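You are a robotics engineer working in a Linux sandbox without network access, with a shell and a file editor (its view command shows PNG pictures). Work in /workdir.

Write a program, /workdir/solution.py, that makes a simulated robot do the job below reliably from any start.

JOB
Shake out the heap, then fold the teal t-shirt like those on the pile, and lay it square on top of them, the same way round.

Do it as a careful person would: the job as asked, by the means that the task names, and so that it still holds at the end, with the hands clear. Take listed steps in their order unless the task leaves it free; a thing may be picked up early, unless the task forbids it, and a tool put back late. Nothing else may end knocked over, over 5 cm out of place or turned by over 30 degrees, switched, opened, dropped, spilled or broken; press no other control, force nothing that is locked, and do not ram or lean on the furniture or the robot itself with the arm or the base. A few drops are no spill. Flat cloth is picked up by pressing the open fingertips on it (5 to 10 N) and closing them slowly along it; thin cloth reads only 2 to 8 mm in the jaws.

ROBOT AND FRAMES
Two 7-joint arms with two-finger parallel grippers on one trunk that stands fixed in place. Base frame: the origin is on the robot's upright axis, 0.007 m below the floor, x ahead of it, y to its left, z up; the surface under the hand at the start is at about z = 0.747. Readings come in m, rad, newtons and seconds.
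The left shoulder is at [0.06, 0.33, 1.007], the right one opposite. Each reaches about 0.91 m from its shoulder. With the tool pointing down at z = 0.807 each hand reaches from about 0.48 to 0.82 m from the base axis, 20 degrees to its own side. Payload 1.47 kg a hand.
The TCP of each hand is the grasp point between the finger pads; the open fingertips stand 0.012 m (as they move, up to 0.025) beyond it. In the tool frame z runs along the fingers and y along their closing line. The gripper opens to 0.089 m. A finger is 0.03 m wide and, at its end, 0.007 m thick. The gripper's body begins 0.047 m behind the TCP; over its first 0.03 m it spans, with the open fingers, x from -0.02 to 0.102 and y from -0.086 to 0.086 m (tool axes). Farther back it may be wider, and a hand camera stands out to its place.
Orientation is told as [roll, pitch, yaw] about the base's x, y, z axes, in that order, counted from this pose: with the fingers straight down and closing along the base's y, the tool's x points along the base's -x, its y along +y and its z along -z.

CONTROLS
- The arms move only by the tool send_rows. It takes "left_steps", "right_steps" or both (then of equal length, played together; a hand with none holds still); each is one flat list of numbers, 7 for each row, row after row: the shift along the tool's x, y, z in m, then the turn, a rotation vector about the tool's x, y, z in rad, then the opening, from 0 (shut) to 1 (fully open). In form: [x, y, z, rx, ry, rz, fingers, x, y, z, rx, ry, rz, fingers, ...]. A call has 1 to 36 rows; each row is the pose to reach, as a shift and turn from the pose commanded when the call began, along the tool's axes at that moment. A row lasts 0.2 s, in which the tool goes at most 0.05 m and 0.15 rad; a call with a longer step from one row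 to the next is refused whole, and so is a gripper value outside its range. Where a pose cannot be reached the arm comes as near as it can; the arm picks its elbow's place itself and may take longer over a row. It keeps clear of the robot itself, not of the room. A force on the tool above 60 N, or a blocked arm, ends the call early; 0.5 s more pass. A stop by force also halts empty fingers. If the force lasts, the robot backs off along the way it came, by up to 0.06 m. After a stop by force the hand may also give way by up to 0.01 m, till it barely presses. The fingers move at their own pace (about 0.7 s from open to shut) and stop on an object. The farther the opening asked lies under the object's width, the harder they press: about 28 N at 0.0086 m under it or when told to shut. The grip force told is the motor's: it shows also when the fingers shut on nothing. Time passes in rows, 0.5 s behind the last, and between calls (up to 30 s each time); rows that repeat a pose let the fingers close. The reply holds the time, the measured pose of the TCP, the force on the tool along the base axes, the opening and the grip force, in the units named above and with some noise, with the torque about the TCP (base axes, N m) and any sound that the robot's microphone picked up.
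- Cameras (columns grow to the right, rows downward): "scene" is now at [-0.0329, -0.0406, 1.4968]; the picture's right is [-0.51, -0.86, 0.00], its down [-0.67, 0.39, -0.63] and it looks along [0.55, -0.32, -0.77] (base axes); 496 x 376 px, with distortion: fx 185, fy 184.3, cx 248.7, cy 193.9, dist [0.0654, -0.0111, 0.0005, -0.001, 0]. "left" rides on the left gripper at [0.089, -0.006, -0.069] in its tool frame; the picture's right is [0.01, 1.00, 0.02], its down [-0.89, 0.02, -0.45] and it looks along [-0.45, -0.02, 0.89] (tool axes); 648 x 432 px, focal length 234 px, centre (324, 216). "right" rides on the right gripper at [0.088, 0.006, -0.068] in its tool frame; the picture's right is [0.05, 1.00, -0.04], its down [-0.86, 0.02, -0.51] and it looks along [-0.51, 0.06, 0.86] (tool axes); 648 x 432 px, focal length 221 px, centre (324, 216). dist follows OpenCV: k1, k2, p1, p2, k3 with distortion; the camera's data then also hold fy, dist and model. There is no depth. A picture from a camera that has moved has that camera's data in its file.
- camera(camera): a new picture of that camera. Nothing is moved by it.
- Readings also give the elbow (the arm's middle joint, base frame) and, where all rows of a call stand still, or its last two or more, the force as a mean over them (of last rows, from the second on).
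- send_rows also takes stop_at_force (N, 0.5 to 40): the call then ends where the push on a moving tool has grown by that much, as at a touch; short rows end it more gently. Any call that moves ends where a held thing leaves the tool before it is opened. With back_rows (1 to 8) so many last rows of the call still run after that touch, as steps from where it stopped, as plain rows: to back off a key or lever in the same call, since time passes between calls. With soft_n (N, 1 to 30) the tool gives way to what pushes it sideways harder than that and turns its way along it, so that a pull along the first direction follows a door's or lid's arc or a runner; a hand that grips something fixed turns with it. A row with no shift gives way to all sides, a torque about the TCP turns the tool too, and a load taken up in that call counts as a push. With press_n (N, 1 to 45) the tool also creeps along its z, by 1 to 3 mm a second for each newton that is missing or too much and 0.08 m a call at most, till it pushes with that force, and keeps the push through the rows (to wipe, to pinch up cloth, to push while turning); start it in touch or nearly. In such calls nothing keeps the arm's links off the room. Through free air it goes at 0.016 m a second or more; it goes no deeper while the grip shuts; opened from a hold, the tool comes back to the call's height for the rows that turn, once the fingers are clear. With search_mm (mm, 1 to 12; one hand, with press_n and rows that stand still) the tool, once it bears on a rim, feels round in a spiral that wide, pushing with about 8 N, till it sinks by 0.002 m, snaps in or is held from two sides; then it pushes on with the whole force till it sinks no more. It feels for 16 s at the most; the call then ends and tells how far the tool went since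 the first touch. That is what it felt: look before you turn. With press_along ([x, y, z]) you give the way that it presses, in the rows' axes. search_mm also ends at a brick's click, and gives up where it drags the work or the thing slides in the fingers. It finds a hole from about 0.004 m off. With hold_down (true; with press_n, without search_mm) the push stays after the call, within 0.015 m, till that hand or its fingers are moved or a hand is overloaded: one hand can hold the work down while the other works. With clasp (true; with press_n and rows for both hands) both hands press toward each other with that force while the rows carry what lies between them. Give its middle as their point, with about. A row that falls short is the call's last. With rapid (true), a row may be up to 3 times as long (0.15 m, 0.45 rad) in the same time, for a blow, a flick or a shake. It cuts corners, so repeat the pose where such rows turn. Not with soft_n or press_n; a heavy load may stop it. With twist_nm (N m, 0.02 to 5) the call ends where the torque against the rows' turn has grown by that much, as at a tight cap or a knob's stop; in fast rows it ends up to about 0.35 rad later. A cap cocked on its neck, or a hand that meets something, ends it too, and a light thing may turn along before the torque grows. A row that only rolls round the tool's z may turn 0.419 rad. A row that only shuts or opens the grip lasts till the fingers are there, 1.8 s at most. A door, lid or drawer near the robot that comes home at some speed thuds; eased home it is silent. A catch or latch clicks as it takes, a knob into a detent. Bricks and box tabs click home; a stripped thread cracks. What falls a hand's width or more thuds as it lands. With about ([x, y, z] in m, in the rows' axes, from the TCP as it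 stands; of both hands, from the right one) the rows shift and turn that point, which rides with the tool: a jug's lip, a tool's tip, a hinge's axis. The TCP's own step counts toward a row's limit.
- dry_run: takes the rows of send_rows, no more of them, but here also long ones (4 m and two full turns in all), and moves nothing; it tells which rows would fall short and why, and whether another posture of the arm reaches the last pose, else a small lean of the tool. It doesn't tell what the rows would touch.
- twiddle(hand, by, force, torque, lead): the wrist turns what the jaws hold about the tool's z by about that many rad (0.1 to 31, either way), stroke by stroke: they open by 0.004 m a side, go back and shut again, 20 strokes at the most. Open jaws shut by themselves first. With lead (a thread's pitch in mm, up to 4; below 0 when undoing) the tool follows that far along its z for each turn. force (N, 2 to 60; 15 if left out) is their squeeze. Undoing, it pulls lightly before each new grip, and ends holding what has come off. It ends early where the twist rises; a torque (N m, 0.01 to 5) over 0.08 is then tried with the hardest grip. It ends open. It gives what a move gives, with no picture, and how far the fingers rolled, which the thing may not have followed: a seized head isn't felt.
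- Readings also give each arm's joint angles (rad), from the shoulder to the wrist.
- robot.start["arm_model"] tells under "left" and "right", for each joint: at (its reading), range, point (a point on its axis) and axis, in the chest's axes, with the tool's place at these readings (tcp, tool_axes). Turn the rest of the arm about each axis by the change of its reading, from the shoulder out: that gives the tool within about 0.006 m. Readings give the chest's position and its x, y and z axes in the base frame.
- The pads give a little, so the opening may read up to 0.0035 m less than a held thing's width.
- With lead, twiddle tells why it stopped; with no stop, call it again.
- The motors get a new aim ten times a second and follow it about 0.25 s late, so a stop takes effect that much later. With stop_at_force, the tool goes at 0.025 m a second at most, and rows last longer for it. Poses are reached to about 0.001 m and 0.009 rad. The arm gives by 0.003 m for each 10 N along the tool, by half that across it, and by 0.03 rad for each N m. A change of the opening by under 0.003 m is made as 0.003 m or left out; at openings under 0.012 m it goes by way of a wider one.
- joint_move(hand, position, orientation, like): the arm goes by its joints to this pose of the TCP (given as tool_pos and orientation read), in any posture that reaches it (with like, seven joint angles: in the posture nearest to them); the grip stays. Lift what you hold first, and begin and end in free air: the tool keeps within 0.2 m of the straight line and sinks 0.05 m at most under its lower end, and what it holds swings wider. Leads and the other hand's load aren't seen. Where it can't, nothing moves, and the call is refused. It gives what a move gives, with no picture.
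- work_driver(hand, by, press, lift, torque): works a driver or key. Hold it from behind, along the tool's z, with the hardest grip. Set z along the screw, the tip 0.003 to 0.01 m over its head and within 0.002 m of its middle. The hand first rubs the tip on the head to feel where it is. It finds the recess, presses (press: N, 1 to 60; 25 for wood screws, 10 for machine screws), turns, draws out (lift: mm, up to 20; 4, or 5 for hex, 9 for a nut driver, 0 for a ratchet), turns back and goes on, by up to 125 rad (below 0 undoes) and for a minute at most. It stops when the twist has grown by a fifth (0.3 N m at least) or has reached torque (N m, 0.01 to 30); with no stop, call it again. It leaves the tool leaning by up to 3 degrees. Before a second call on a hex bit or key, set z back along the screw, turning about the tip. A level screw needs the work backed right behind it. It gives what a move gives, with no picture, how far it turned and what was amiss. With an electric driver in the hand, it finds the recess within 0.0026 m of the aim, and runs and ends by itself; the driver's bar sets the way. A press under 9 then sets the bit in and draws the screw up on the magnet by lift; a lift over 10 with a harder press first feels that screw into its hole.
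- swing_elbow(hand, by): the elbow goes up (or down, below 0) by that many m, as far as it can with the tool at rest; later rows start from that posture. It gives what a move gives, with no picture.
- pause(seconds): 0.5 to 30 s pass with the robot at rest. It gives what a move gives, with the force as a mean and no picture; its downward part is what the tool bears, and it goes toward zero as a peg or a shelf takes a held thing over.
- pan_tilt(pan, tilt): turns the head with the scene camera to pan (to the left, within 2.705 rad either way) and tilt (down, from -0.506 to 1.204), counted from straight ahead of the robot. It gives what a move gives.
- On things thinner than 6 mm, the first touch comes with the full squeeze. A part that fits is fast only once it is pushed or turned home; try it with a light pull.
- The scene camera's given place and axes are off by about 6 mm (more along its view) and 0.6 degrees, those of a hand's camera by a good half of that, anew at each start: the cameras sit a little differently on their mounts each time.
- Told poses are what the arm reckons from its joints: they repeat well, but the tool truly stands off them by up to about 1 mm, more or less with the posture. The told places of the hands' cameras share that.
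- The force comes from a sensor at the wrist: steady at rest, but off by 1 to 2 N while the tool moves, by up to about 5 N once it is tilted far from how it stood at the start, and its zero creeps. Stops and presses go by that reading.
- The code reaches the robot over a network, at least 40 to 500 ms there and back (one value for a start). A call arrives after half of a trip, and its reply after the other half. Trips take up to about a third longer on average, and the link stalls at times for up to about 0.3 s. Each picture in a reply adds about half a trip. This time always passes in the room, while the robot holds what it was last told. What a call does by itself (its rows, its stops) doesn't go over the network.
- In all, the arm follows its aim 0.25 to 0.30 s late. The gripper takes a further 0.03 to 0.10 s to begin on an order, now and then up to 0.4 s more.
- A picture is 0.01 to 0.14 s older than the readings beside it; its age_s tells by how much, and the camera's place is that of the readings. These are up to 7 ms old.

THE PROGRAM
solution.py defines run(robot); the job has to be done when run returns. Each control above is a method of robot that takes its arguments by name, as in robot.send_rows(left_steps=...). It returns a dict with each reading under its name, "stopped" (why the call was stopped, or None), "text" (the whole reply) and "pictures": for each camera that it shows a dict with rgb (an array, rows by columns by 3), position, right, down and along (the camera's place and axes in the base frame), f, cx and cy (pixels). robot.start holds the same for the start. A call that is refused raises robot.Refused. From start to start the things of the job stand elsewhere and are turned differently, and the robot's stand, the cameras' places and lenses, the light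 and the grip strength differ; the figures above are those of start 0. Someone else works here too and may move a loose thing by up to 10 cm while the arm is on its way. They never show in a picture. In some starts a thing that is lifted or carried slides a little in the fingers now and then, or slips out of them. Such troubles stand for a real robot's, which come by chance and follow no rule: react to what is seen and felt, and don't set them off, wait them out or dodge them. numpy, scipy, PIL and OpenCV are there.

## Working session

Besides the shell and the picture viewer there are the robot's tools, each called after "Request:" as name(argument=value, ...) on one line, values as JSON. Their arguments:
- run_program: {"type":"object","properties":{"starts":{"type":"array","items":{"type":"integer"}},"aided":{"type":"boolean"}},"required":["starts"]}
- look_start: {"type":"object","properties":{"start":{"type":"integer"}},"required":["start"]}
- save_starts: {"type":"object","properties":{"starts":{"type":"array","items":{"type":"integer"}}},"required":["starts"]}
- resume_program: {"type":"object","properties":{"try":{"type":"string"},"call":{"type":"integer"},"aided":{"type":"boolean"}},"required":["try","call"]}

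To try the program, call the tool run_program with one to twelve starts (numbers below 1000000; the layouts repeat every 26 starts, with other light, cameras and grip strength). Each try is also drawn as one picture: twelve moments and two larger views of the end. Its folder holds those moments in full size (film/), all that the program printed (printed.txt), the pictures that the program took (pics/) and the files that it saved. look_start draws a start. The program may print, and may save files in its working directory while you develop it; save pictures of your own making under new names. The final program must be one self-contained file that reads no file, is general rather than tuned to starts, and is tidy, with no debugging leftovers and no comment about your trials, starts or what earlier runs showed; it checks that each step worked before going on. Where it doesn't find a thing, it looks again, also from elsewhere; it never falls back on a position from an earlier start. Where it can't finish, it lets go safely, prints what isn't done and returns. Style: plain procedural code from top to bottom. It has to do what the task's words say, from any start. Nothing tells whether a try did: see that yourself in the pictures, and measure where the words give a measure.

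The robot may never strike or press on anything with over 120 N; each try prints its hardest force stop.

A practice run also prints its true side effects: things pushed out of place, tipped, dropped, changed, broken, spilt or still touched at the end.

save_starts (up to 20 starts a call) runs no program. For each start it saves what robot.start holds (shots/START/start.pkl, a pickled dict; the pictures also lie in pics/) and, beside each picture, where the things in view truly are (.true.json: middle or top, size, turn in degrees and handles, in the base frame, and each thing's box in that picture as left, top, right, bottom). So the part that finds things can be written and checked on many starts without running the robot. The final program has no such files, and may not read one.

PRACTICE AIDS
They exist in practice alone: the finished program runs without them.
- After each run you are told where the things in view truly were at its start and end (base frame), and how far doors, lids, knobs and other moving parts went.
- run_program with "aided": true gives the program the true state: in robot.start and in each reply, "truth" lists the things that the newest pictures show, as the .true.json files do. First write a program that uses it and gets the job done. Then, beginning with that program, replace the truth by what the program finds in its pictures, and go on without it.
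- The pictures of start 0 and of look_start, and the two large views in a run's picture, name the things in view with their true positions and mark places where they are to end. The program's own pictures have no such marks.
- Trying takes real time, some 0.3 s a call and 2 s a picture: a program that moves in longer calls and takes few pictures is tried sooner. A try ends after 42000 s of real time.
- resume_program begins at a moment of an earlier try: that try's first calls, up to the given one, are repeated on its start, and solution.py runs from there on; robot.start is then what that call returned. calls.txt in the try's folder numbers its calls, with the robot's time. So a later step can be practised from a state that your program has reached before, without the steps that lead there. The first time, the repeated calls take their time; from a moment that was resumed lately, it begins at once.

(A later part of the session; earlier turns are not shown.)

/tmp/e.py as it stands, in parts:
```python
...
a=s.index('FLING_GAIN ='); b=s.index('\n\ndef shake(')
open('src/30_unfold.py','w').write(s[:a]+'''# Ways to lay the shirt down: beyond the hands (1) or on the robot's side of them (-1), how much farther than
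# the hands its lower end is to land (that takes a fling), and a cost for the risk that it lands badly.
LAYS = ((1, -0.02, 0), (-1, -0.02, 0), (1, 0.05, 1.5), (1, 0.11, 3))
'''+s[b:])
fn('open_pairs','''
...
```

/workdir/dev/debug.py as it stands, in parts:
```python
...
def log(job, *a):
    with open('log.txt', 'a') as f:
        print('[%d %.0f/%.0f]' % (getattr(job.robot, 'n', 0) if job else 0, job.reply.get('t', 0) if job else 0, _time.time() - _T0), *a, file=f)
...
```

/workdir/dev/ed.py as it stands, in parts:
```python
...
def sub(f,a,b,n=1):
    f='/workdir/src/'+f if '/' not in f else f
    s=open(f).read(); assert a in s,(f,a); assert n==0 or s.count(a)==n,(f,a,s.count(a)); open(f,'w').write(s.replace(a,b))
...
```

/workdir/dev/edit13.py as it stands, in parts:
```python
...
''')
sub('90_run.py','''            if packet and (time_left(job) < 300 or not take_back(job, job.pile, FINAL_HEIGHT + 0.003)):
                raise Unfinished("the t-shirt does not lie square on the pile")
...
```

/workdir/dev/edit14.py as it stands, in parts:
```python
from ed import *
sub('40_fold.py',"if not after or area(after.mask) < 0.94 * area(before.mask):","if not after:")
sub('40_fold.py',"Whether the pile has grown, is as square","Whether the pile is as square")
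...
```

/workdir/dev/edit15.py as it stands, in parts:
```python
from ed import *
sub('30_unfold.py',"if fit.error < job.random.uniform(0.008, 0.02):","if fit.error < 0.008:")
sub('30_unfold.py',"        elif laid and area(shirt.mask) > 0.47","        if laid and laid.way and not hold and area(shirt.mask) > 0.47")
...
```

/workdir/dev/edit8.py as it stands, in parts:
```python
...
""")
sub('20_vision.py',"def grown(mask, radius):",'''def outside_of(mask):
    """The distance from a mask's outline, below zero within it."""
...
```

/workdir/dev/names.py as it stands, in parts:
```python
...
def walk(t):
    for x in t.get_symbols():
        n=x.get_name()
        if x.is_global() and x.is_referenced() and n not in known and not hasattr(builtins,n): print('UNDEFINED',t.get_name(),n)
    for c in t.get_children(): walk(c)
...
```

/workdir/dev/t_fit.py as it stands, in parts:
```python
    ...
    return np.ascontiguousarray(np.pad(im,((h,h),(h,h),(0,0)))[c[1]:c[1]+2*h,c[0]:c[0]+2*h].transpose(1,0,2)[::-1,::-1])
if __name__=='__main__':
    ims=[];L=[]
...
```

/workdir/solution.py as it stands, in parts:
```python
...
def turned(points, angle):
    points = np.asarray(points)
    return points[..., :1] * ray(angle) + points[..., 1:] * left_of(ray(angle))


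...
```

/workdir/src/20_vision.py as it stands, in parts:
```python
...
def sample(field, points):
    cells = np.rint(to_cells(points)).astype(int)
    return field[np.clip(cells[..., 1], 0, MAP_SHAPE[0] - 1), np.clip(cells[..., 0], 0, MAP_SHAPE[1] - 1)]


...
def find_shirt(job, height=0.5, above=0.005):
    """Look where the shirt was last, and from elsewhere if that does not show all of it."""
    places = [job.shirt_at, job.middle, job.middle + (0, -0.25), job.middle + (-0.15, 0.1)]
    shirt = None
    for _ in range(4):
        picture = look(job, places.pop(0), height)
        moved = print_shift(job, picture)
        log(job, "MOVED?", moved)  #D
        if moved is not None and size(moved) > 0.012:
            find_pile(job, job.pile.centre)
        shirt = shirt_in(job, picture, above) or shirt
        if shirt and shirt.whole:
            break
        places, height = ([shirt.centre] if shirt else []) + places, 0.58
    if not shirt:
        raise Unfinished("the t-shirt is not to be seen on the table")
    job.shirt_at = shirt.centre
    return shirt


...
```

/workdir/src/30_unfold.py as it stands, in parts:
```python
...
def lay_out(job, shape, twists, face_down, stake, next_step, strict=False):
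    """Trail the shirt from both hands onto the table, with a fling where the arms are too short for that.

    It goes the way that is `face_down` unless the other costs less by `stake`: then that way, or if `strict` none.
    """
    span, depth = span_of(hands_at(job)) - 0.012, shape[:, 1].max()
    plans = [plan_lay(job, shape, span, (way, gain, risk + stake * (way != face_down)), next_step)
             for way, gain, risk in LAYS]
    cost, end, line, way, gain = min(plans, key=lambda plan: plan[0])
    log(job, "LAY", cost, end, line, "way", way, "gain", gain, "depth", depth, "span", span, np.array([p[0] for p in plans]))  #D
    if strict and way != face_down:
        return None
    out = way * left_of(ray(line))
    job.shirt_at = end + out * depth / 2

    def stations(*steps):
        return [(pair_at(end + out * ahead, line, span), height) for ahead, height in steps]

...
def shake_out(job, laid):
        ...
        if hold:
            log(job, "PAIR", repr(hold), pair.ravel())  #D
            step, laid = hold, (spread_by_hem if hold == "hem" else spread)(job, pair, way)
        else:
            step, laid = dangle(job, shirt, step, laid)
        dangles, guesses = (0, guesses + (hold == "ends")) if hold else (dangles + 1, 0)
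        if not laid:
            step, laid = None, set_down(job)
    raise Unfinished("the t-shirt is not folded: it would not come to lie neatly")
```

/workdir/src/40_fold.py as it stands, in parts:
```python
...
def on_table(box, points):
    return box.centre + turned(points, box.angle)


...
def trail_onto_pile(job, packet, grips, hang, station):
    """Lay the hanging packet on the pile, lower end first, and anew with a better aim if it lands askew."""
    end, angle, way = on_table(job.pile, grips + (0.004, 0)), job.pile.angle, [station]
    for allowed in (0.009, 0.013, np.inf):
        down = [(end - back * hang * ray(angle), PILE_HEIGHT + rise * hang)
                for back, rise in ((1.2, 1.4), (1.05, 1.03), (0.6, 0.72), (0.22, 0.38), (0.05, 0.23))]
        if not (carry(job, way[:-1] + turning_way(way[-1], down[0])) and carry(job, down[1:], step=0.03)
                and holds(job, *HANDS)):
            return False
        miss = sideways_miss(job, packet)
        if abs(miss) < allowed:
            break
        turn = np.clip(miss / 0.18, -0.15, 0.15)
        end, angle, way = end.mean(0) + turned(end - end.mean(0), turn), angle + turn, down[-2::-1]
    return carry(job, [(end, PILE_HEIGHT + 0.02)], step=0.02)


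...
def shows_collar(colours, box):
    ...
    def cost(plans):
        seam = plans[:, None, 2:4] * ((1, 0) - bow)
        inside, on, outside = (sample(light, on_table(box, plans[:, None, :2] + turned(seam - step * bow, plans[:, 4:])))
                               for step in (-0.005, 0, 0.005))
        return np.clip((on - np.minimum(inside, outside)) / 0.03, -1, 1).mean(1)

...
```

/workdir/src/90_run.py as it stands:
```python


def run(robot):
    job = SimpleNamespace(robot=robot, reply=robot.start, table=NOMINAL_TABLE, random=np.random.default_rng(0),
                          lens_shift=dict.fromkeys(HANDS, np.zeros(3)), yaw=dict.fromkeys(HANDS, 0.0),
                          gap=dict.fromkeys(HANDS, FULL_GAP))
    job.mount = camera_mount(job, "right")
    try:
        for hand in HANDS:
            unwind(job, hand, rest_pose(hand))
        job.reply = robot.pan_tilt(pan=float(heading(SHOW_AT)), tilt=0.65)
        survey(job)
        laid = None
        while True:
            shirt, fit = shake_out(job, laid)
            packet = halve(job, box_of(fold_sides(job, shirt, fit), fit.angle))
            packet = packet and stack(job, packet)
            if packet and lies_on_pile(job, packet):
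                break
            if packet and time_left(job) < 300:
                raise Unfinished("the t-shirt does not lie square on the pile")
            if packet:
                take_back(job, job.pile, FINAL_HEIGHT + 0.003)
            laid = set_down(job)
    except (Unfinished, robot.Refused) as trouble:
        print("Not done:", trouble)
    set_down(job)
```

```bash
cd /workdir && ls runs/036_start13 | head -20; cat dev/debug.py; for r in runs/03[5-6]*; do echo $r; cat $r/*.txt $r/*/*.txt 2>/dev/null | grep -h -E "MISS\?|ONPILE"  | cut -c1-120; done 2>/dev/null | head -150
```

```text
calls.txt
film
film.png
log.txt
m003_02_pile.jpg
m007_03_pile.jpg
m013_04_hang.jpg
m016_05_hang.jpg
m018_06_hang.jpg
m019_07_flat.jpg
m021_08_hang.jpg
m023_09_hang.jpg
m026_10_hang.jpg
m028_11_hang.jpg
m030_12_flat.jpg
m031_13_pull.jpg
m034_14_pull.jpg
m037_15_pull.jpg
m039_16_pull.jpg
m045_17_halve.jpg

import time as _time, pickle as _pickle, traceback as _tb
_T0 = _time.time()
_N = [0]
np.set_printoptions(precision=3, suppress=True, linewidth=200)
def log(job, *a):
    with open('log.txt', 'a') as f:
        print('[%d %.0f/%.0f]' % (getattr(job.robot, 'n', 0) if job else 0, job.reply.get('t', 0) if job else 0, _time.time() - _T0), *a, file=f)
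def log_move(job, paths, options):
    r = job.reply
    s = ' '.join('%s %s F%s g%.1f:%.0f' % (h[0], where(job, h)[:6], r[h + '_ft_force'], 1000 * r[h + '_finger_gap'], r[h + '_grasp_force']) for h in paths)
    extra = [l for l in r['text'].split('\n') if not l.startswith(('t:', 'left_', 'right_', 'chest', 'head', 'stops so far', 'left joints', 'right joints'))]
    log(job, ' mv', s, options or '', ('!! %s %s' % (r['stopped'], extra)) if r['stopped'] or extra else '')
def log_photo(job, hand, picture):
    _N[0] += 1
    T = [t for t in getattr(job.robot, 'truth', None) or [] if 't-shirt' in t['name']]
    st = {k: v for k, v in vars(job).items() if k not in ('robot', 'reply', 'room', 'gangway', 'elbowroom')}
    import gzip
    _pickle.dump(dict(hand=hand, picture=picture, truth=T, job=st, call=job.robot.n, reply={k: v for k, v in job.reply.items() if k != 'pictures'}), gzip.open('ph%03d.pkl' % _N[0], 'wb', 1))
    t = [t for t in T if t['name'] == 'teal t-shirt']
    log(job, 'photo', _N[0], hand, {k: t[0].get(k) for k in ('own_corners', 'neck', 'lies_open', 'top_z')} if t else '')
def log_map(job, name, colours, masks=(), points=(), lines=()):
    im = colours.clip(0, 255).astype('u1').copy()
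    cols = [(255, 255, 0), (255, 0, 255), (0, 255, 0), (255, 128, 0), (255, 255, 255)]
    for m, c in zip(masks, cols):
        cv2.drawContours(im, cv2.findContours(m.astype('u1'), cv2.RETR_LIST, cv2.CHAIN_APPROX_NONE)[0], -1, c, 1)
    for l in lines:
        cv2.polylines(im, [np.rint(to_cells(l)).astype('i4')], False, (255, 255, 255), 1)
    for k, p in enumerate(points):
        cv2.circle(im, tuple(int(v) for v in np.rint(to_cells(p[:2]))), 3, [(255, 0, 0), (0, 0, 255), (0, 255, 0), (255, 0, 255)][k % 4], -1)
    im = im.transpose(1, 0, 2)[::-1, ::-1, ::-1]
    _N.append(0)
    cv2.imwrite('m%03d_%02d_%s.jpg' % (_N[0], len(_N), name), im, [cv2.IMWRITE_JPEG_QUALITY, 92])
class _Wrap:
    def __init__(s, r, n=0):
        s.r = r; s.n = n; s.start = r.start; s.Refused = r.Refused; s.truth = r.start.get('truth')
    def __getattr__(s, k):
        def f(**kw):
            out = getattr(s.r, k)(**kw)
            s.n += 1
            if k == 'camera': s.truth = out.get('truth')
            return out
        return f
_run = run
def run(robot):
    try:
        _run(_Wrap(robot))
    except Exception:
        open('log.txt', 'a').write(_tb.format_exc())
        print(_tb.format_exc()[-60:])
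runs/035_start234
runs/035_start235
runs/035_start236
[133 369/2586] MISS? [-0.035  0.001]
[136 376/2743] MISS? [-0.005  0.001]
[146 414/2969] ONPILE? [0.039 1.12 ] [ 0.033 -0.002]
runs/035_start237
[148 443/3241] MISS? [-0.026  0.007]
[151 452/3366] MISS? [-0.007 -0.003]
[161 492/3559] ONPILE? [0.022 1.018] [ 0.021 -0.001]
runs/035_start239
[150 415/2785] MISS? [-0.013  0.003]
[153 422/2930] MISS? [-0.003 -0.   ]
[163 459/3135] ONPILE? [0.014 1.096] [ 0.009 -0.007]
runs/035_start240
runs/035_start241
[173 482/3265] MISS? [-0.016  0.001]
[176 489/3363] MISS? [-0.002  0.   ]
[186 525/3531] ONPILE? [0.036 1.115] [ 0.041 -0.005]
runs/035_start242
[136 394/2900] MISS? [-0.008  0.006]
[139 402/3027] MISS? [-0.001  0.   ]
[149 444/3239] ONPILE? [0.015 1.056] [ 0.025 -0.002]
runs/035_start243
[153 469/3255] MISS? [-0.014  0.013]
[156 477/3402] MISS? [-0.002  0.001]
[165 510/3572] ONPILE? [0.017 1.108] [ 0.007 -0.007]
runs/035_start244
runs/035_start245
runs/035_start246
[133 370/2553] MISS? [-0.015 -0.008]
[136 378/2688] MISS? [-0.001 -0.001]
[145 406/2899] ONPILE? [0.018 1.134] [ 0.012 -0.002]
runs/036_start13
[238 824/5054] MISS? [-0.003 -0.001]
[246 862/5209] ONPILE? [0.016 1.063] [0.    0.004]
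runs/036_start14
[174 499/3296] MISS? [-0.011 -0.005]
[183 537/3504] ONPILE? [0.014 1.073] [-0.004 -0.009]
runs/036_start15
[377 1166/6914] MISS? [-0.005  0.001]
[386 1198/7046] ONPILE? [0.011 1.074] [-0.009 -0.004]
runs/036_start16
[166 503/3631] MISS? [-0.001  0.002]
[175 533/3830] ONPILE? [0.012 1.09 ] [-0.005  0.004]
runs/036_start17
[141 385/2670] MISS? [0.    0.004]
[150 421/2871] ONPILE? [0.009 1.015] [-0.004  0.007]
runs/036_start18
[162 502/3396] MISS? [0.009 0.003]
[172 545/3622] ONPILE? [0.01  1.052] [ 0.005 -0.001]
runs/036_start19
[185 556/3805] MISS? [-0.003  0.001]
[193 591/3997] ONPILE? [0.012 1.092] [ 0.008 -0.004]
runs/036_start20
[187 525/3643] MISS? [0.002 0.002]
[196 563/3870] ONPILE? [0.01  1.022] [ 0.009 -0.004]
runs/036_start21
[387 1307/7985] MISS? [ 0.004 -0.007]
[396 1347/8129] ONPILE? [0.012 1.054] [-0.002 -0.008]
runs/036_start22
[265 874/5265] MISS? [0.009 0.002]
[274 914/5416] ONPILE? [0.008 1.046] [-0.001  0.003]
runs/036_start23
[263 863/5631] MISS? [ 0.009 -0.   ]
[272 901/5760] ONPILE? [0.011 1.061] [0.004 0.002]
runs/036_start24
[130 354/2565] MISS? [0.007 0.007]
[139 392/2817] ONPILE? [0.018 1.054] [-0.003  0.014]
```

```bash
cd /workdir && grep -l Traceback runs/03*/log.txt runs/02[5-9]*/log.txt; cat > dev/edit16.py <<'EOF'
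from ed import *
sub('40_fold.py', "for allowed in (0.009, 0.013, np.inf):", "for allowed in (0.006, 0.01, np.inf):")
sub('40_fold.py', """        inside, on, outside = (sample(light, on_table(box, plans[:, None, :2] + turned(seam - step * bow, plans[:, 4:])))
                               for step in (-0.005, 0, 0.005))
""", """        bows = [plans[:, None, :2] + turned(seam - step * bow, plans[:, 4:]) for step in (-0.005, 0, 0.005)]
        inside, on, outside = sample(light, on_table(box, bows))
""")
sub('30_unfold.py', """    cost, end, line, way, gain = min(plans, key=lambda plan: plan[0])
    log(job, "LAY", cost, end""", """    end, line, way, gain = min(plans, key=lambda plan: plan[0])[1:]
    log(job, "LAY", min(p[0] for p in plans), end""")
sub('30_unfold.py', '"the t-shirt is not folded: it would not come to lie neatly"', '"it would not come to lie open and smooth"')
sub('20_vision.py', '"the t-shirt is not to be seen on the table"', '"it is not to be seen on the table"')
sub('90_run.py', '"the t-shirt does not lie square on the pile"', '"it is on the pile, but not square"')
sub('90_run.py', 'print("Not done:", trouble)', 'print("Not done: the t-shirt is not neatly folded and stacked:", trouble)')
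EOF
cd dev && python3 edit16.py && cd .. && ./build.sh && python3 dev/mock2.py 033_start182 26 32 | tail -3
cat > build.sh <<'EOF'
#!/bin/bash
# ./build.sh [extra files]  -> solution.py with logging ; ./build.sh final -> clean
cd /workdir
if [ "$1" = final ]; then cat src/*.py | grep -v '#D$' | python3 -c "
import re,sys
s=sys.stdin.read()
s=re.sub(r'\n+(# -{20})', r'\n\n\n\1', s)
s=re.sub(r'\n{4,}', '\n\n\n', s)
sys.stdout.write(s)" > solution.py; else cat src/*.py "$@" dev/debug.py > solution.py; fi
python3 -m py_compile solution.py && wc -l solution.py
python3 dev/names.py
EOF
./build.sh final; python3 -m pyflakes solution.py; python3 -m pycodestyle --max-line-length=120 solution.py | head; grep -n "log(\|log_\|#D" solution.py; grep -n "#" solution.py
```

```text
runs/025_start52/log.txt
runs/025_start53/log.txt
runs/025_start54/log.txt
runs/025_start55/log.txt
runs/025_start56/log.txt
runs/025_start57/log.txt
runs/025_start58/log.txt
runs/025_start59/log.txt
runs/025_start60/log.txt
runs/025_start61/log.txt
runs/025_start62/log.txt
runs/025_start63/log.txt
1573 solution.py
True
True
1489 solution.py
371:    light = np.log(smooth.sum(2))
1432:    light = cv2.GaussianBlur(np.log(colours[..., 1] + 5), (0, 0), 0.6)
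26:# ---------------------------------------------------------------- geometry
73:# ---------------------------------------------------------------- arm motion
74:# A pose is the TCP's x, y and z, the heading of the tool's x, the fingers' tilt toward x and y, and their gap.
220:# ---------------------------------------------------------------- seeing
221:# Pictures are redrawn onto a map of the table, whose columns run along x and whose rows run along y.
485:# ---------------------------------------------------------------- the table and what is on it
592:# ---------------------------------------------------------------- the cut of a t-shirt
593:# In the shirt's own frame x runs from the hem to the collar and y across; the origin is the body's middle.
672:# ---------------------------------------------------------------- taking and letting go
727:# ---------------------------------------------------------------- both hands together
728:# A pair is the left and the right hand's point; its line runs from the first to the second.
796:# ---------------------------------------------------------------- shaking out
801:# Ways to lay the shirt down: beyond the hands (1) or on the robot's side of them (-1), how much farther than
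802:# the hands its lower end is to land (that takes a fling), and a cost for the risk that it lands badly.
1098:# ---------------------------------------------------------------- folding
python3.13: No module named pyflakes
python3.13: No module named pycodestyle
```

```bash
cd /workdir && tail -n 2 runs/025_start52/log.txt runs/025_start60/log.txt; cp -r src old/src_037; cp solution.py old/solution_037.py; python3 - <<'EOF'
import ast
t=ast.parse(open('solution.py').read())
for f in ast.walk(t):
    if isinstance(f,ast.FunctionDef):
        st={n.id for n in ast.walk(f) if isinstance(n,ast.Name) and isinstance(n.ctx,ast.Store)}|{a.arg for a in f.args.args}
        ld={n.id for n in ast.walk(f) if isinstance(n,ast.Name) and isinstance(n.ctx,ast.Load)}
        if st-ld-{'_'}: print(f.name, st-ld)
EOF
```

```text
==> runs/025_start52/log.txt <==
        ^^^
NameError: name 'job' is not defined

==> runs/025_start60/log.txt <==
        ^^^
NameError: name 'job' is not defined
```

Request:
run_program(starts=[25,260,261,262,263,264,265,266,267,268,269,270])

```text
start 25: the program ran to its end; ended at 547 s after 180 calls; force stops 0; side effects: none; picture: runs/037_start25/film.png
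truly, at the start (base frame, m): teal t-shirt middle [0.578, -0.346, 0.777], its own corners (two of the hem, then the upper outer ends) [[0.532, -0.31, 0.748], [0.55, -0.349, 0.769], [0.495, -0.42, 0.748], [0.635, -0.273, 0.748]], the middle of its top edge [0.58, -0.441, 0.748], 19% lying open; folded teal t-shirt middle [0.397, -0.019, 0.776]; folded teal t-shirt middle [0.405, -0.021, 0.756]
truly, at the end (base frame, m): teal t-shirt middle [0.397, -0.011, 0.797], its own corners (two of the hem, then the upper outer ends) [[0.463, -0.085, 0.797], [0.415, -0.09, 0.802], [0.379, -0.037, 0.799], [0.439, -0.013, 0.796]], the middle of its top edge [0.446, -0.097, 0.788], 27% lying open

start 260: the program ran to its end; ended at 1548 s after 454 calls; force stops 0; side effects: none; picture: runs/037_start260/film.png
truly, at the start (base frame, m): teal t-shirt middle [0.484, -0.367, 0.778], its own corners (two of the hem, then the upper outer ends) [[0.507, -0.301, 0.759], [0.437, -0.35, 0.761], [0.484, -0.356, 0.748], [0.517, -0.287, 0.748]], the middle of its top edge [0.487, -0.34, 0.758], 18% lying open; folded teal t-shirt middle [0.411, 0.052, 0.777]; folded teal t-shirt middle [0.418, 0.058, 0.757]
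truly, at the end (base frame, m): teal t-shirt middle [0.403, 0.056, 0.795], its own corners (two of the hem, then the upper outer ends) [[0.495, 0.074, 0.795], [0.481, 0.02, 0.789], [0.437, 0.009, 0.793], [0.436, 0.098, 0.788]], the middle of its top edge [0.508, 0.038, 0.779], 27% lying open

start 261: the program ran to its end; ended at 501 s after 161 calls; force stops 0; side effects: none; picture: runs/037_start261/film.png
truly, at the start (base frame, m): teal t-shirt middle [0.458, -0.329, 0.783], its own corners (two of the hem, then the upper outer ends) [[0.451, -0.254, 0.749], [0.445, -0.296, 0.749], [0.455, -0.374, 0.749], [0.514, -0.23, 0.749]], the middle of its top edge [0.512, -0.347, 0.749], 20% lying open; folded teal t-shirt middle [0.511, 0.082, 0.778]; folded teal t-shirt middle [0.509, 0.09, 0.758]; white basket middle [0.793, 0.06, 0.778], turned -106.0 degrees; yellow towel middle [0.634, -0.761, 0.774], its own corners [[0.601, -0.643, 0.786], [0.612, -0.709, 0.753], [0.576, -0.832, 0.776], [0.746, -0.753, 0.786]], 22% lying open
truly, at the end (base frame, m): teal t-shirt middle [0.507, 0.075, 0.798], its own corners (two of the hem, then the upper outer ends) [[0.546, 0.146, 0.802], [0.568, 0.129, 0.802], [0.484, 0.086, 0.807], [0.473, 0.131, 0.795]], the middle of its top edge [0.566, 0.16, 0.79], 28% lying open

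start 262: the program ran to its end; ended at 1517 s after 439 calls; force stops 0; side effects: none; picture: runs/037_start262/film.png
truly, at the start (base frame, m): teal t-shirt middle [0.56, -0.277, 0.763], its own corners (two of the hem, then the upper outer ends) [[0.611, -0.294, 0.736], [0.56, -0.287, 0.775], [0.63, -0.228, 0.736], [0.541, -0.358, 0.736]], the middle of its top edge [0.541, -0.251, 0.737], 19% lying open; folded teal t-shirt middle [0.492, 0.071, 0.765]; folded teal t-shirt middle [0.498, 0.077, 0.745]
truly, at the end (base frame, m): teal t-shirt middle [0.479, 0.076, 0.786], its own corners (two of the hem, then the upper outer ends) [[0.591, 0.097, 0.792], [0.58, 0.027, 0.785], [0.485, 0.098, 0.798], [0.446, 0.14, 0.782]], the middle of its top edge [0.589, 0.082, 0.783], 26% lying open

start 263: the program ran to its end; ended at 1427 s after 449 calls; force stops 0; side effects: none; picture: runs/037_start263/film.png
truly, at the start (base frame, m): teal t-shirt middle [0.587, -0.277, 0.763], its own corners (two of the hem, then the upper outer ends) [[0.635, -0.3, 0.734], [0.605, -0.3, 0.744], [0.662, -0.2, 0.734], [0.564, -0.356, 0.734]], the middle of its top edge [0.558, -0.182, 0.742], 19% lying open; folded teal t-shirt middle [0.562, -0.043, 0.763]; folded teal t-shirt middle [0.564, -0.035, 0.743]
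truly, at the end (base frame, m): teal t-shirt middle [0.549, -0.046, 0.783], its own corners (two of the hem, then the upper outer ends) [[0.618, 0.017, 0.788], [0.632, -0.029, 0.789], [0.6, -0.095, 0.779], [0.529, 0.016, 0.781]], the middle of its top edge [0.643, 0.001, 0.775], 27% lying open

start 264: the program ran to its end; ended at 3005 s after 849 calls; force stops 0; side effects: none; picture: runs/037_start264/film.png
truly, at the start (base frame, m): teal t-shirt middle [0.652, -0.338, 0.765], its own corners (two of the hem, then the upper outer ends) [[0.636, -0.271, 0.735], [0.642, -0.326, 0.734], [0.562, -0.396, 0.734], [0.714, -0.272, 0.734]], the middle of its top edge [0.655, -0.433, 0.735], 20% lying open; folded teal t-shirt middle [0.506, -0.102, 0.763]; folded teal t-shirt middle [0.514, -0.102, 0.743]; white basket middle [0.814, 0.068, 0.763], turned -72.0 degrees
truly, at the end (base frame, m): teal t-shirt middle [0.566, -0.579, 0.752], its own corners (two of the hem, then the upper outer ends) [[0.612, -0.754, 0.755], [0.633, -0.504, 0.735], [0.607, -0.631, 0.734], [0.452, -0.519, 0.74]], the middle of its top edge [0.556, -0.655, 0.735], 23% lying open
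Not done: the t-shirt is not neatly folded and stacked: it would not come to lie open and smooth

start 265: the program ran to its end; ended at 1275 s after 380 calls; force stops 0; side effects: none; picture: runs/037_start265/film.png
truly, at the start (base frame, m): teal t-shirt middle [0.57, -0.367, 0.771], its own corners (two of the hem, then the upper outer ends) [[0.598, -0.459, 0.746], [0.633, -0.392, 0.746], [0.67, -0.307, 0.746], [0.526, -0.439, 0.746]], the middle of its top edge [0.581, -0.284, 0.747], 20% lying open; folded teal t-shirt middle [0.432, 0.012, 0.775]; folded teal t-shirt middle [0.436, 0.02, 0.755]; white basket middle [0.788, 0.002, 0.775], turned -98.0 degrees
truly, at the end (base frame, m): teal t-shirt middle [0.411, 0.014, 0.795], its own corners (two of the hem, then the upper outer ends) [[0.492, 0.055, 0.789], [0.475, -0.037, 0.798], [0.417, -0.005, 0.796], [0.367, 0.013, 0.789]], the middle of its top edge [0.526, 0.038, 0.789], 28% lying open

start 266: the program ran to its end; ended at 538 s after 174 calls; force stops 0; side effects: none; picture: runs/037_start266/film.png
truly, at the start (base frame, m): teal t-shirt middle [0.467, -0.402, 0.775], its own corners (two of the hem, then the upper outer ends) [[0.447, -0.47, 0.748], [0.498, -0.446, 0.749], [0.586, -0.387, 0.749], [0.399, -0.471, 0.748]], the middle of its top edge [0.494, -0.358, 0.748], 22% lying open; folded teal t-shirt middle [0.496, -0.008, 0.777]; folded teal t-shirt middle [0.501, -0.001, 0.757]
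truly, at the end (base frame, m): teal t-shirt middle [0.487, -0.006, 0.799], its own corners (two of the hem, then the upper outer ends) [[0.578, 0.018, 0.79], [0.588, -0.019, 0.788], [0.478, -0.018, 0.797], [0.458, 0.046, 0.796]], the middle of its top edge [0.606, 0.035, 0.789], 27% lying open

start 267: the program ran to its end; ended at 2847 s after 890 calls; force stops 0; side effects: none; picture: runs/037_start267/film.png
truly, at the start (base frame, m): teal t-shirt middle [0.478, -0.383, 0.782], its own corners (two of the hem, then the upper outer ends) [[0.477, -0.428, 0.75], [0.487, -0.395, 0.75], [0.573, -0.35, 0.749], [0.435, -0.462, 0.749]], the middle of its top edge [0.482, -0.342, 0.75], 18% lying open; folded teal t-shirt middle [0.432, -0.035, 0.778]; folded teal t-shirt middle [0.44, -0.033, 0.758]; white basket middle [0.759, -0.076, 0.778], turned -70.0 degrees
truly, at the end (base frame, m): teal t-shirt middle [0.445, -0.035, 0.793], its own corners (two of the hem, then the upper outer ends) [[0.507, -0.037, 0.789], [0.52, -0.089, 0.784], [0.447, -0.088, 0.785], [0.514, 0.005, 0.795]], the middle of its top edge [0.526, -0.104, 0.788], 26% lying open
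Not done: the t-shirt is not neatly folded and stacked: it is on the pile, but not square

start 268: the program ran to its end; ended at 384 s after 143 calls; force stops 0; side effects: none; picture: runs/037_start268/film.png
truly, at the start (base frame, m): teal t-shirt middle [0.513, -0.286, 0.763], its own corners (two of the hem, then the upper outer ends) [[0.467, -0.309, 0.733], [0.514, -0.277, 0.746], [0.437, -0.356, 0.732], [0.595, -0.217, 0.732]], the middle of its top edge [0.531, -0.381, 0.733], 21% lying open; folded teal t-shirt middle [0.449, -0.048, 0.761]; folded teal t-shirt middle [0.454, -0.041, 0.741]; white basket middle [0.731, 0.144, 0.761], turned -81.0 degrees
truly, at the end (base frame, m): teal t-shirt middle [0.438, -0.041, 0.781], its own corners (two of the hem, then the upper outer ends) [[0.527, -0.016, 0.779], [0.523, -0.063, 0.785], [0.463, -0.073, 0.778], [0.417, 0.032, 0.779]], the middle of its top edge [0.534, -0.032, 0.778], 25% lying open

start 269: the program ran to its end; ended at 1277 s after 409 calls; force stops 0; side effects: none; picture: runs/037_start269/film.png
truly, at the start (base frame, m): teal t-shirt middle [0.408, -0.383, 0.769], its own corners (two of the hem, then the upper outer ends) [[0.447, -0.421, 0.738], [0.404, -0.385, 0.756], [0.506, -0.34, 0.738], [0.359, -0.435, 0.738]], the middle of its top edge [0.425, -0.281, 0.739], 19% lying open; folded teal t-shirt middle [0.426, -0.05, 0.767]; folded teal t-shirt middle [0.426, -0.042, 0.747]
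truly, at the end (base frame, m): teal t-shirt middle [0.416, -0.053, 0.787], its own corners (two of the hem, then the upper outer ends) [[0.469, 0.027, 0.788], [0.511, -0.033, 0.786], [0.459, -0.048, 0.782], [0.415, 0.017, 0.785]], the middle of its top edge [0.475, 0.032, 0.779], 28% lying open

start 270: the program ran to its end; ended at 575 s after 186 calls; force stops 0; side effects: none; picture: runs/037_start270/film.png
truly, at the start (base frame, m): teal t-shirt middle [0.506, -0.367, 0.777], its own corners (two of the hem, then the upper outer ends) [[0.508, -0.317, 0.746], [0.503, -0.36, 0.759], [0.414, -0.419, 0.746], [0.603, -0.326, 0.746]], the middle of its top edge [0.497, -0.477, 0.751], 22% lying open; folded teal t-shirt middle [0.424, 0.019, 0.774]; folded teal t-shirt middle [0.427, 0.027, 0.754]; white basket middle [0.742, 0.027, 0.775], turned -98.0 degrees
truly, at the end (base frame, m): teal t-shirt middle [0.412, 0.02, 0.795], its own corners (two of the hem, then the upper outer ends) [[0.49, 0.092, 0.799], [0.503, 0.042, 0.8], [0.413, -0.05, 0.795], [0.4, 0.075, 0.792]], the middle of its top edge [0.519, 0.051, 0.789], 27% lying open
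```

```bash
cd /workdir; ls runs/037_start264 runs/037_start264/film; ls runs/037_start264/pics | head -20; ls runs/037_start264/pics | wc -l; head -c 3000 runs/037_start264/calls.txt; cat runs/037_start264/pics/$(ls runs/037_start264/pics | grep json | tail -1); cat dev/mock.py; cat dev/ends.py; cat dev/seq.py
```

```text
runs/037_start264:
calls.txt
film
film.png
pics
printed.txt
solution.py

runs/037_start264/film:
00_0s.png
01_112s.png
02_215s.png
03_490s.png
04_829s.png
05_1201s.png
06_1485s.png
07_1781s.png
08_2005s.png
09_2374s.png
10_2533s.png
11_3005s.png
000_left.json
000_left.png
000_right.json
000_right.png
000_scene.json
000_scene.png
006_right.json
006_right.png
009_right.json
009_right.png
017_right.json
017_right.png
019_right.json
019_right.png
024_right.json
024_right.png
027_right.json
027_right.png
031_right.json
031_right.png
348
1 3.6 s joint_move
2 7.4 s joint_move
3 8.8 s pan_tilt
4 11.6 s send_rows
5 11.9 s camera
6 15.2 s send_rows
7 15.6 s camera
8 20.1 s send_rows
9 23.3 s send_rows
10 24.8 s send_rows
11 29.5 s send_rows
12 30.7 s joint_move
13 31.1 s camera
14 34.3 s send_rows
15 34.7 s camera
16 38.3 s send_rows
17 40.0 s joint_move
18 40.3 s camera
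19 46.3 s send_rows
20 46.7 s camera
21 51.2 s send_rows
22 52.8 s joint_move
23 53.1 s camera
24 56.3 s send_rows
25 56.7 s camera
26 60.5 s send_rows
27 69.0 s send_rows
28 73.9 s send_rows
29 77.0 s send_rows
30 83.0 s send_rows
31 85.6 s send_rows
32 90.4 s send_rows
33 90.9 s camera
34 95.7 s send_rows
35 104.6 s send_rows
36 111.5 s send_rows
37 114.7 s send_rows
38 120.7 s send_rows
39 123.4 s send_rows
40 128.1 s send_rows
41 128.5 s camera
42 134.9 s send_rows
43 143.0 s send_rows
44 148.1 s send_rows
45 151.1 s send_rows
46 154.3 s send_rows
47 154.7 s camera
48 161.8 s send_rows
49 164.9 s send_rows
50 170.9 s send_rows
51 175.6 s send_rows
52 176.0 s camera
53 183.1 s send_rows
54 191.3 s send_rows
55 196.6 s send_rows
56 199.2 s send_rows
57 202.3 s send_rows
58 202.7 s camera
59 211.4 s send_rows
60 214.6 s send_rows
61 220.2 s send_rows
62 223.9 s send_rows
63 224.3 s camera
64 226.7 s send_rows
65 227.1 s camera
66 234.3 s send_rows
67 243.1 s send_rows
68 247.5 s send_rows
69 249.8 s send_rows
70 253.0 s send_rows
71 253.4 s camera
72 257.1 s send_rows
73 260.4 s send_rows
74 263.6 s send_rows
75 269.4 s send_rows
76 271.1 s joint_move
77 275.5 s send_rows
78 275.9 s camera
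79 278.5 s send_rows
80 278.8 s camera
81 285.6 s send_rows
82 294.3 s send_rows
83 299.5 s send_rows
84 302.4 s send_rows
85 305.6 s send_rows
86 306.0 s camera
87 313.0 s send_rows
88 316.1 s send_rows
89 322.3 s send_rows
90 324.3 s joint_move
91 329.2 s send_rows
92 329.6 s camera
93 332.0 s send_rows
94 332.5 s camera
95 337.5 s send_rows
96 341.6 s send_rows
97 346.1 s send_rows
98 349.1 s send_rows
99 355.1 s send_rows
100 358.2 s send_rows
101 363.3 s send_rows
102 363.6 s camera
103 370.4 s send_rows
104 379.7 s send_rows
105 384.5 s send_rows
106 387.1 s send_rows
107 390.4 s send_rows
108 390.8 s camera
109 398.0 s send_rows
110 401.1 s send_rows
111 406.6 s send_rows
112 410.7 s send_rows
113 411.1 s camera
114 417.9 s send_rows
115 427.1 s send_rows
116 432.2 s send_rows
117 434.4 s send_rows
118 438.3 s send_rows
119 438.7 s camera
120 442.6 s send_rows
121 446.6 s send_rows
122 449.9 s send_rows
123 456.2 s send_rows
124 458.0 s joint_move
125 462.2 s send_rows
126 462.7 s camera
127 465.1 s send_rows
128 465.6 s camera
129 469.9 s send_rows
130 473.1 s send_rows
131 476.0 s send_rows
132 476.4 s camera
133 479.0 s send_rows
134 481.9 s send_rows
135 482.3 s camera
136 484.6 s send_rows
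137 485.0 s camera
138 489.5 s send_rows
139 492.7 s send_rows
140 495.6 s send_rows
141 496.0 s camera
142 498.0 s send_rows
143 501.1 s send_rows
144 504.1 s send_rows
145 504.5 s camera
146 507.1 s send_rows
147 507.5 s camera
148{"position": [0.5279, -0.5031, 1.3135], "right": [-0.0926, -0.9956, -0.012], "down": [-0.9723, 0.0878, 0.2166], "along": [-0.2146, 0.0317, -0.9762], "f": 223.5, "cx": 324.0, "cy": 216.0, "age_s": 0.027}# smoke test: a kinematic robot that shows recorded pictures
import sys, os, glob, gzip, pickle, numpy as np
from scipy.spatial.transform import Rotation as R
os.makedirs('/tmp/mock',exist_ok=True); os.chdir('/tmp/mock'); os.system('rm -f /tmp/mock/*')
G={}; exec(open('/workdir/solution.py').read(),G)
d='/workdir/runs/'+sys.argv[1]
P=[pickle.load(gzip.open(f)) for f in sorted(glob.glob(d+'/ph*.pkl'))]
class Bot:
    class Refused(Exception): pass
    def __init__(s):
        s.st=pickle.load(open('/workdir/shots/1/start.pkl','rb')); s.start=dict(s.st); s.k=0
    def r(s,stop=None): return dict(s.st,stopped=stop,text='')
    def send_rows(s,**kw):
        for h in ('left','right'):
            if h+'_steps' not in kw: continue
            rows=np.reshape(kw[h+'_steps'],(-1,7)); assert len(rows)<=36
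            m=3 if kw.get('rapid') else 1; full=np.vstack([np.zeros(7),rows]); rot=R.from_rotvec(full[:,3:6])
            if np.linalg.norm(np.diff(full[:,:3],axis=0),axis=1).max()>0.05*m or (rot[:-1].inv()*rot[1:]).magnitude().max()>0.15*m: raise ValueError('long step')
            F=np.diag([-1.,1,-1]); M=R.from_euler('xyz',s.st[h+'_orientation']).as_matrix()@F
            p=s.st[h+'_tool_pos']+M@rows[-1,:3]; p[2]=max(p[2],P[-1]['job']['table']+0.024); s.st[h+'_tool_pos']=p
            s.st[h+'_orientation']=R.from_matrix(M@rot[-1].as_matrix()@F).as_euler('xyz'); s.st[h+'_finger_gap']=max(0.003,rows[-1,6]*0.089)
        return s.r('touch' if kw.get('stop_at_force')==4 else None)
    def joint_move(s,hand,position,orientation,like=None):
        s.st[hand+'_tool_pos']=np.array(position); s.st[hand+'_orientation']=orientation; return s.r()
    def pan_tilt(s,**k): return s.r()
    def pause(s,**k): return s.r()
    def camera(s,camera):
        if camera=='scene': return dict(pictures={camera:[p for p in P if p['hand']=='scene'][-1]['picture']})
        if s.st[camera+'_finger_gap']>0.08:
            s.k+=1
        Q=[p for p in P if p['hand']=='right' and p['reply']['right_finger_gap']>0.08]
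        return dict(pictures={camera:Q[min(s.k,len(Q))-1]['picture']})
G['run'](Bot())
# ends.py run... : packet before stacking, views while held, and pile-frame view at each ONPILE check (collar up)
from t_fit import *
N=int(os.environ.get('N',220)); H=0.16
def view(p,c,a,z):
    g=np.linspace(H,-H,N); X,Y=np.meshgrid(g,g,indexing='ij')
    P=c+turned(np.dstack([X,Y]),a)
    return np.ascontiguousarray(redraw(p,np.dstack([P,X*0+z]))[0].clip(0,255).astype('u1'))
def px(q,c,a): return np.rint((H-turned(np.array(q)[...,:2]-c,-a))[...,::-1]/(2*H)*N).astype('i4')
ims=[];L=[]
for d in [os.path.basename(x) for a in sys.argv[1:] for x in sorted(glob.glob('runs/'+a+'*'))]:
    ks=[];k=0;nk=0;ms=[]
    for l in open(f'runs/{d}/log.txt'):
        if ' photo ' in l: k=int(l.split(' photo ')[1].split()[0])
        if 'NEAT?' in l: nk=k;ms=[]
        if 'MISS?' in l: ms.append((k,0))
        if 'ONPILE?' in l: ks+=([(nk,1)]+ms if not os.environ.get('NOPK') else [])+[(k,0)]
    for kk,pk in ks:
        job,p,T=ph(d,kk); c,a,z=job.pile.centre,job.pile.angle,0.058
        if pk:
            sh=shirt_in(job,p,0.014); b=folded_shape(sh.mask,sh.print); c,a,z=b.centre,b.angle,0.016
        im=view(p,c,a,job.table+z)
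        cv2.polylines(im,[px(outline(job.pile.mask),job.pile.centre,job.pile.angle)],True,(255,255,0),1)
        ims.append(im);L.append(d.split('start')[1]+' #%d'%kk)
montage(ims,int(os.environ.get('C',8)),'view/a.png',L)
# seq.py scale ncol half run:first:last ...   ortho crops of the hand photos, centred on the true shirt
from t_fit import *
sc=float(sys.argv[1]); n=int(sys.argv[2]); half=float(sys.argv[3])
ims=[];L=[]
for a in sys.argv[4:]:
    d,*r=a.split(':'); fs=sorted(glob.glob(f'runs/{d}/ph*.pkl'))
    ks=[int(f[-7:-4]) for f in fs]
    if len(r)==2: ks=[k for k in ks if int(r[0])<=k<=int(r[1])] if int(r[0])>0 else ks[int(r[0]):]
    elif len(r)==1: ks=[int(k) if int(k)>0 else ks[int(k)] for k in r[0].split(',')]
    for k in ks:
        P=pickle.load(gzip.open(f'runs/{d}/ph{k:03d}.pkl')); p=P['picture']; job=SimpleNamespace(**P['job'])
        T=[t for t in P['truth'] if t['name']=='teal t-shirt']
        N=int(2*half/0.002*sc)
        if P['hand']=='scene':
            c=proj(p,T[0]['centre'] if T else P['reply']['right_tool_pos'])[0].astype(int); h=int(half*330)
            im=cv2.resize(np.pad(p['rgb'],((h,h),(h,h),(0,0)))[c[1]:c[1]+2*h,c[0]:c[0]+2*h],(N,N),interpolation=cv2.INTER_CUBIC)
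        else:
            c=T[0]['centre'] if T else p['position']
            im=ortho(p,job.table+.01,c[0]-half,c[0]+half,c[1]-half,c[1]+half,0.002/sc)
            if T and os.environ.get('MARK'):
                for q,col in zip(T[0]['own_corners']+[T[0]['neck']],[(255,0,0)]*2+[(255,255,0)]*2+[(255,255,255)]):
                    cv2.circle(im,(int((c[1]+half-q[1])/.002*sc),int((c[0]+half-q[0])/.002*sc)),3,col,1)
        ims.append(im);L.append(d.split('start')[1]+' #%d'%k)
montage(ims,n,'view/a.png',L)
```

View /workdir/runs/037_start264/film.png

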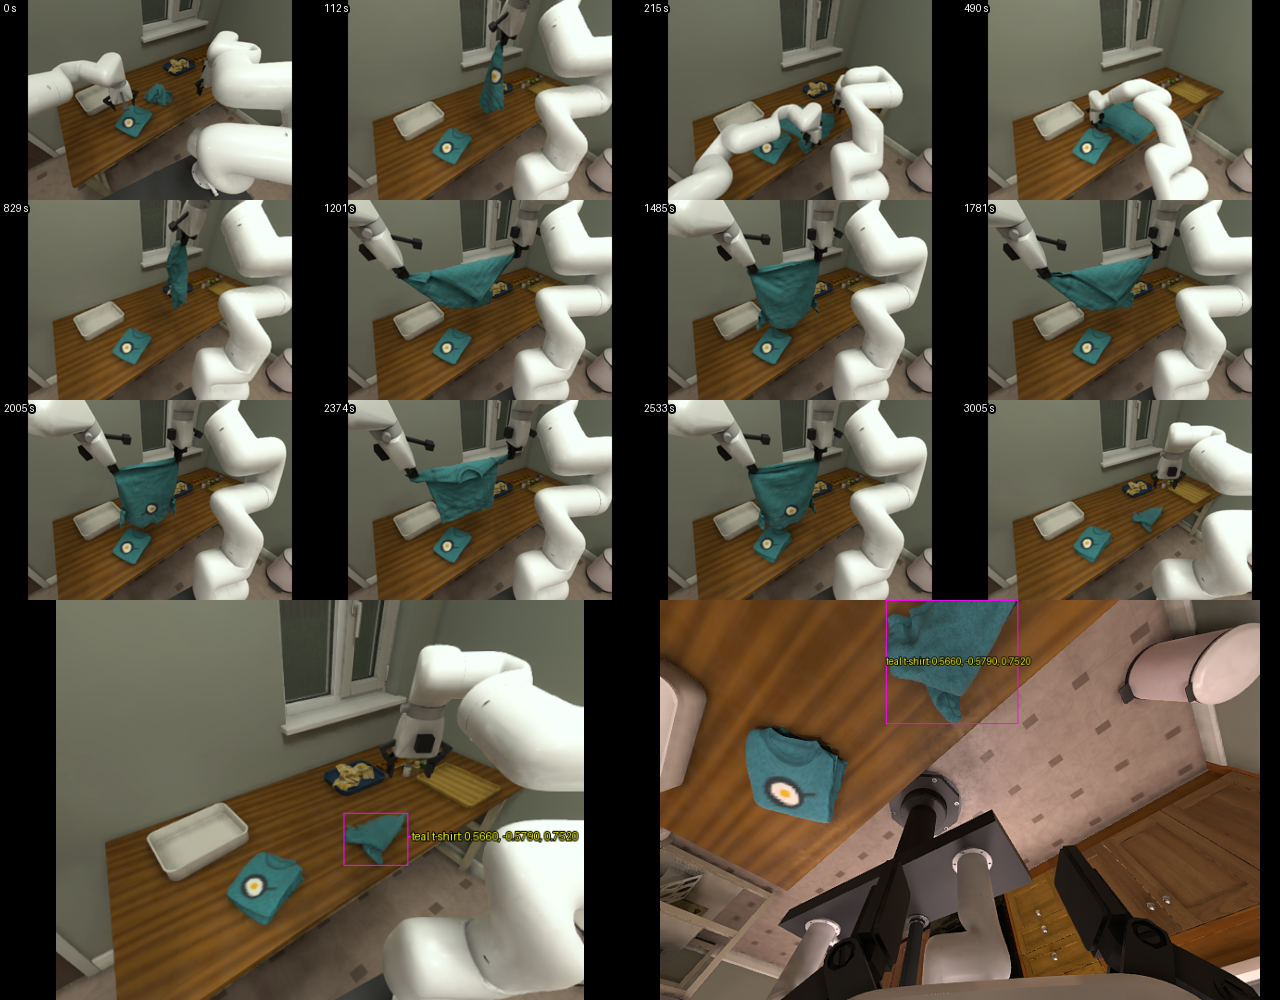

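```bash
cd /workdir && cat dev/t_fit.py | head -40; cat > dev/fseq.py <<'EOF'
# fseq.py run first last [px] [ncol] : ortho views of a final run's pictures
import sys, glob, json, numpy as np, cv2, os
G={}; exec(open('/workdir/old/solution_037.py').read(),G)
def load(f):
    p={k:np.array(v) if isinstance(v,list) else v for k,v in json.load(open(f[:-4]+'.json')).items()}
    p['rgb']=cv2.imread(f)[...,::-1].copy(); return p
TAB={25:.747,260:.747,261:.748,262:.735,263:.733,264:.733,265:.745,266:.747,267:.748,268:.731,269:.737,270:.745}
if __name__=='__main__':
    d=sys.argv[1]; a,b=int(sys.argv[2]),int(sys.argv[3]); N=int(sys.argv[4]) if len(sys.argv)>4 else 200; C=int(sys.argv[5]) if len(sys.argv)>5 else 9
    z=TAB.get(int(d.split('start')[1]),.74)+.005
    cx,cy,H=[float(v) for v in os.environ.get('AT','0.58,-0.4,0.36').split(',')]
    ims=[]
    for f in sorted(glob.glob(f'/workdir/runs/{d}/pics/*.png'),key=lambda f:int(os.path.basename(f).split('_')[0])):
        k=int(os.path.basename(f).split('_')[0])
        if not a<=k<=b or 'scene' in f and not os.environ.get('SC') or 'left' in f and not os.environ.get('LF'): continue
        p=load(f)
        if 'scene' in f: im=cv2.resize(p['rgb'][30:330,98:398],(N,N))
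        else:
            if p['position'][2]<1.05 and not os.environ.get('LOW'): continue
            g=np.linspace(H,-H,N); X,Y=np.meshgrid(g,g,indexing='ij')
            im=np.ascontiguousarray(G['redraw'](p,np.dstack([X+cx,Y+cy,X*0+z]))[0].clip(0,255).astype('u1'))
        cv2.putText(im,str(k),(2,12),0,.45,(255,255,0),1); ims.append(im)
    while len(ims)%C: ims.append(ims[0]*0)
    cv2.imwrite('/workdir/view/a.png',np.vstack([np.hstack(ims[i:i+C]) for i in range(0,len(ims),C)])[...,::-1]); print(len(ims))
EOF
AT=0.62,-0.45,0.38 python3 dev/fseq.py 037_start264 30 2000 160 12
```

```text
from util import *
exec(src())
def draw(shirt,lines=(),pts=(),half=160,sc=1):
    im=cv2.resize(shirt.colours.clip(0,255).astype('u1'),None,fx=sc,fy=sc,interpolation=cv2.INTER_CUBIC)
    for l,c in zip(lines,[(255,255,0),(255,0,255),(255,255,255)]): cv2.polylines(im,[np.rint((to_cells(l)+.5)*sc-.5).astype('i4')],True,c,1)
    for p in pts: cv2.circle(im,tuple(int(v) for v in (to_cells(p)+.5)*sc),3,(255,0,0),-1)
    c=(to_cells(shirt.centre)*sc).astype(int); h=int(half*sc)
    return np.ascontiguousarray(np.pad(im,((h,h),(h,h),(0,0)))[c[1]:c[1]+2*h,c[0]:c[0]+2*h].transpose(1,0,2)[::-1,::-1])
if __name__=='__main__':
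    ims=[];L=[]
    for s in (0,1,2,3,5,8,9,10,12):
        job,p,T=ph(f'006_start{s}')
        sh=shirt_in(job,p); t=time.time()
        a=fit_cut(sh,True); b=fit_cut(sh,False)
        print(s,a.error,b.error,time.time()-t,area(sh.mask)/area(CUT_MASK),T['lies_open'],sh.whole)
        ims.append(draw(sh,[placed(a,CUT_EDGE)],[q[:2] for q in T['own_corners']]));L.append(s)
    job,p,T=ph('006_start6'); ims.append(cv2.resize(p['rgb'],(320,213)));L.append(6)
    job,p,T=ph('006_start9'); ims.append(cv2.resize(p['rgb'],(320,213)));L.append(9)
    montage(ims,4,'view/a.png',L)
120
```

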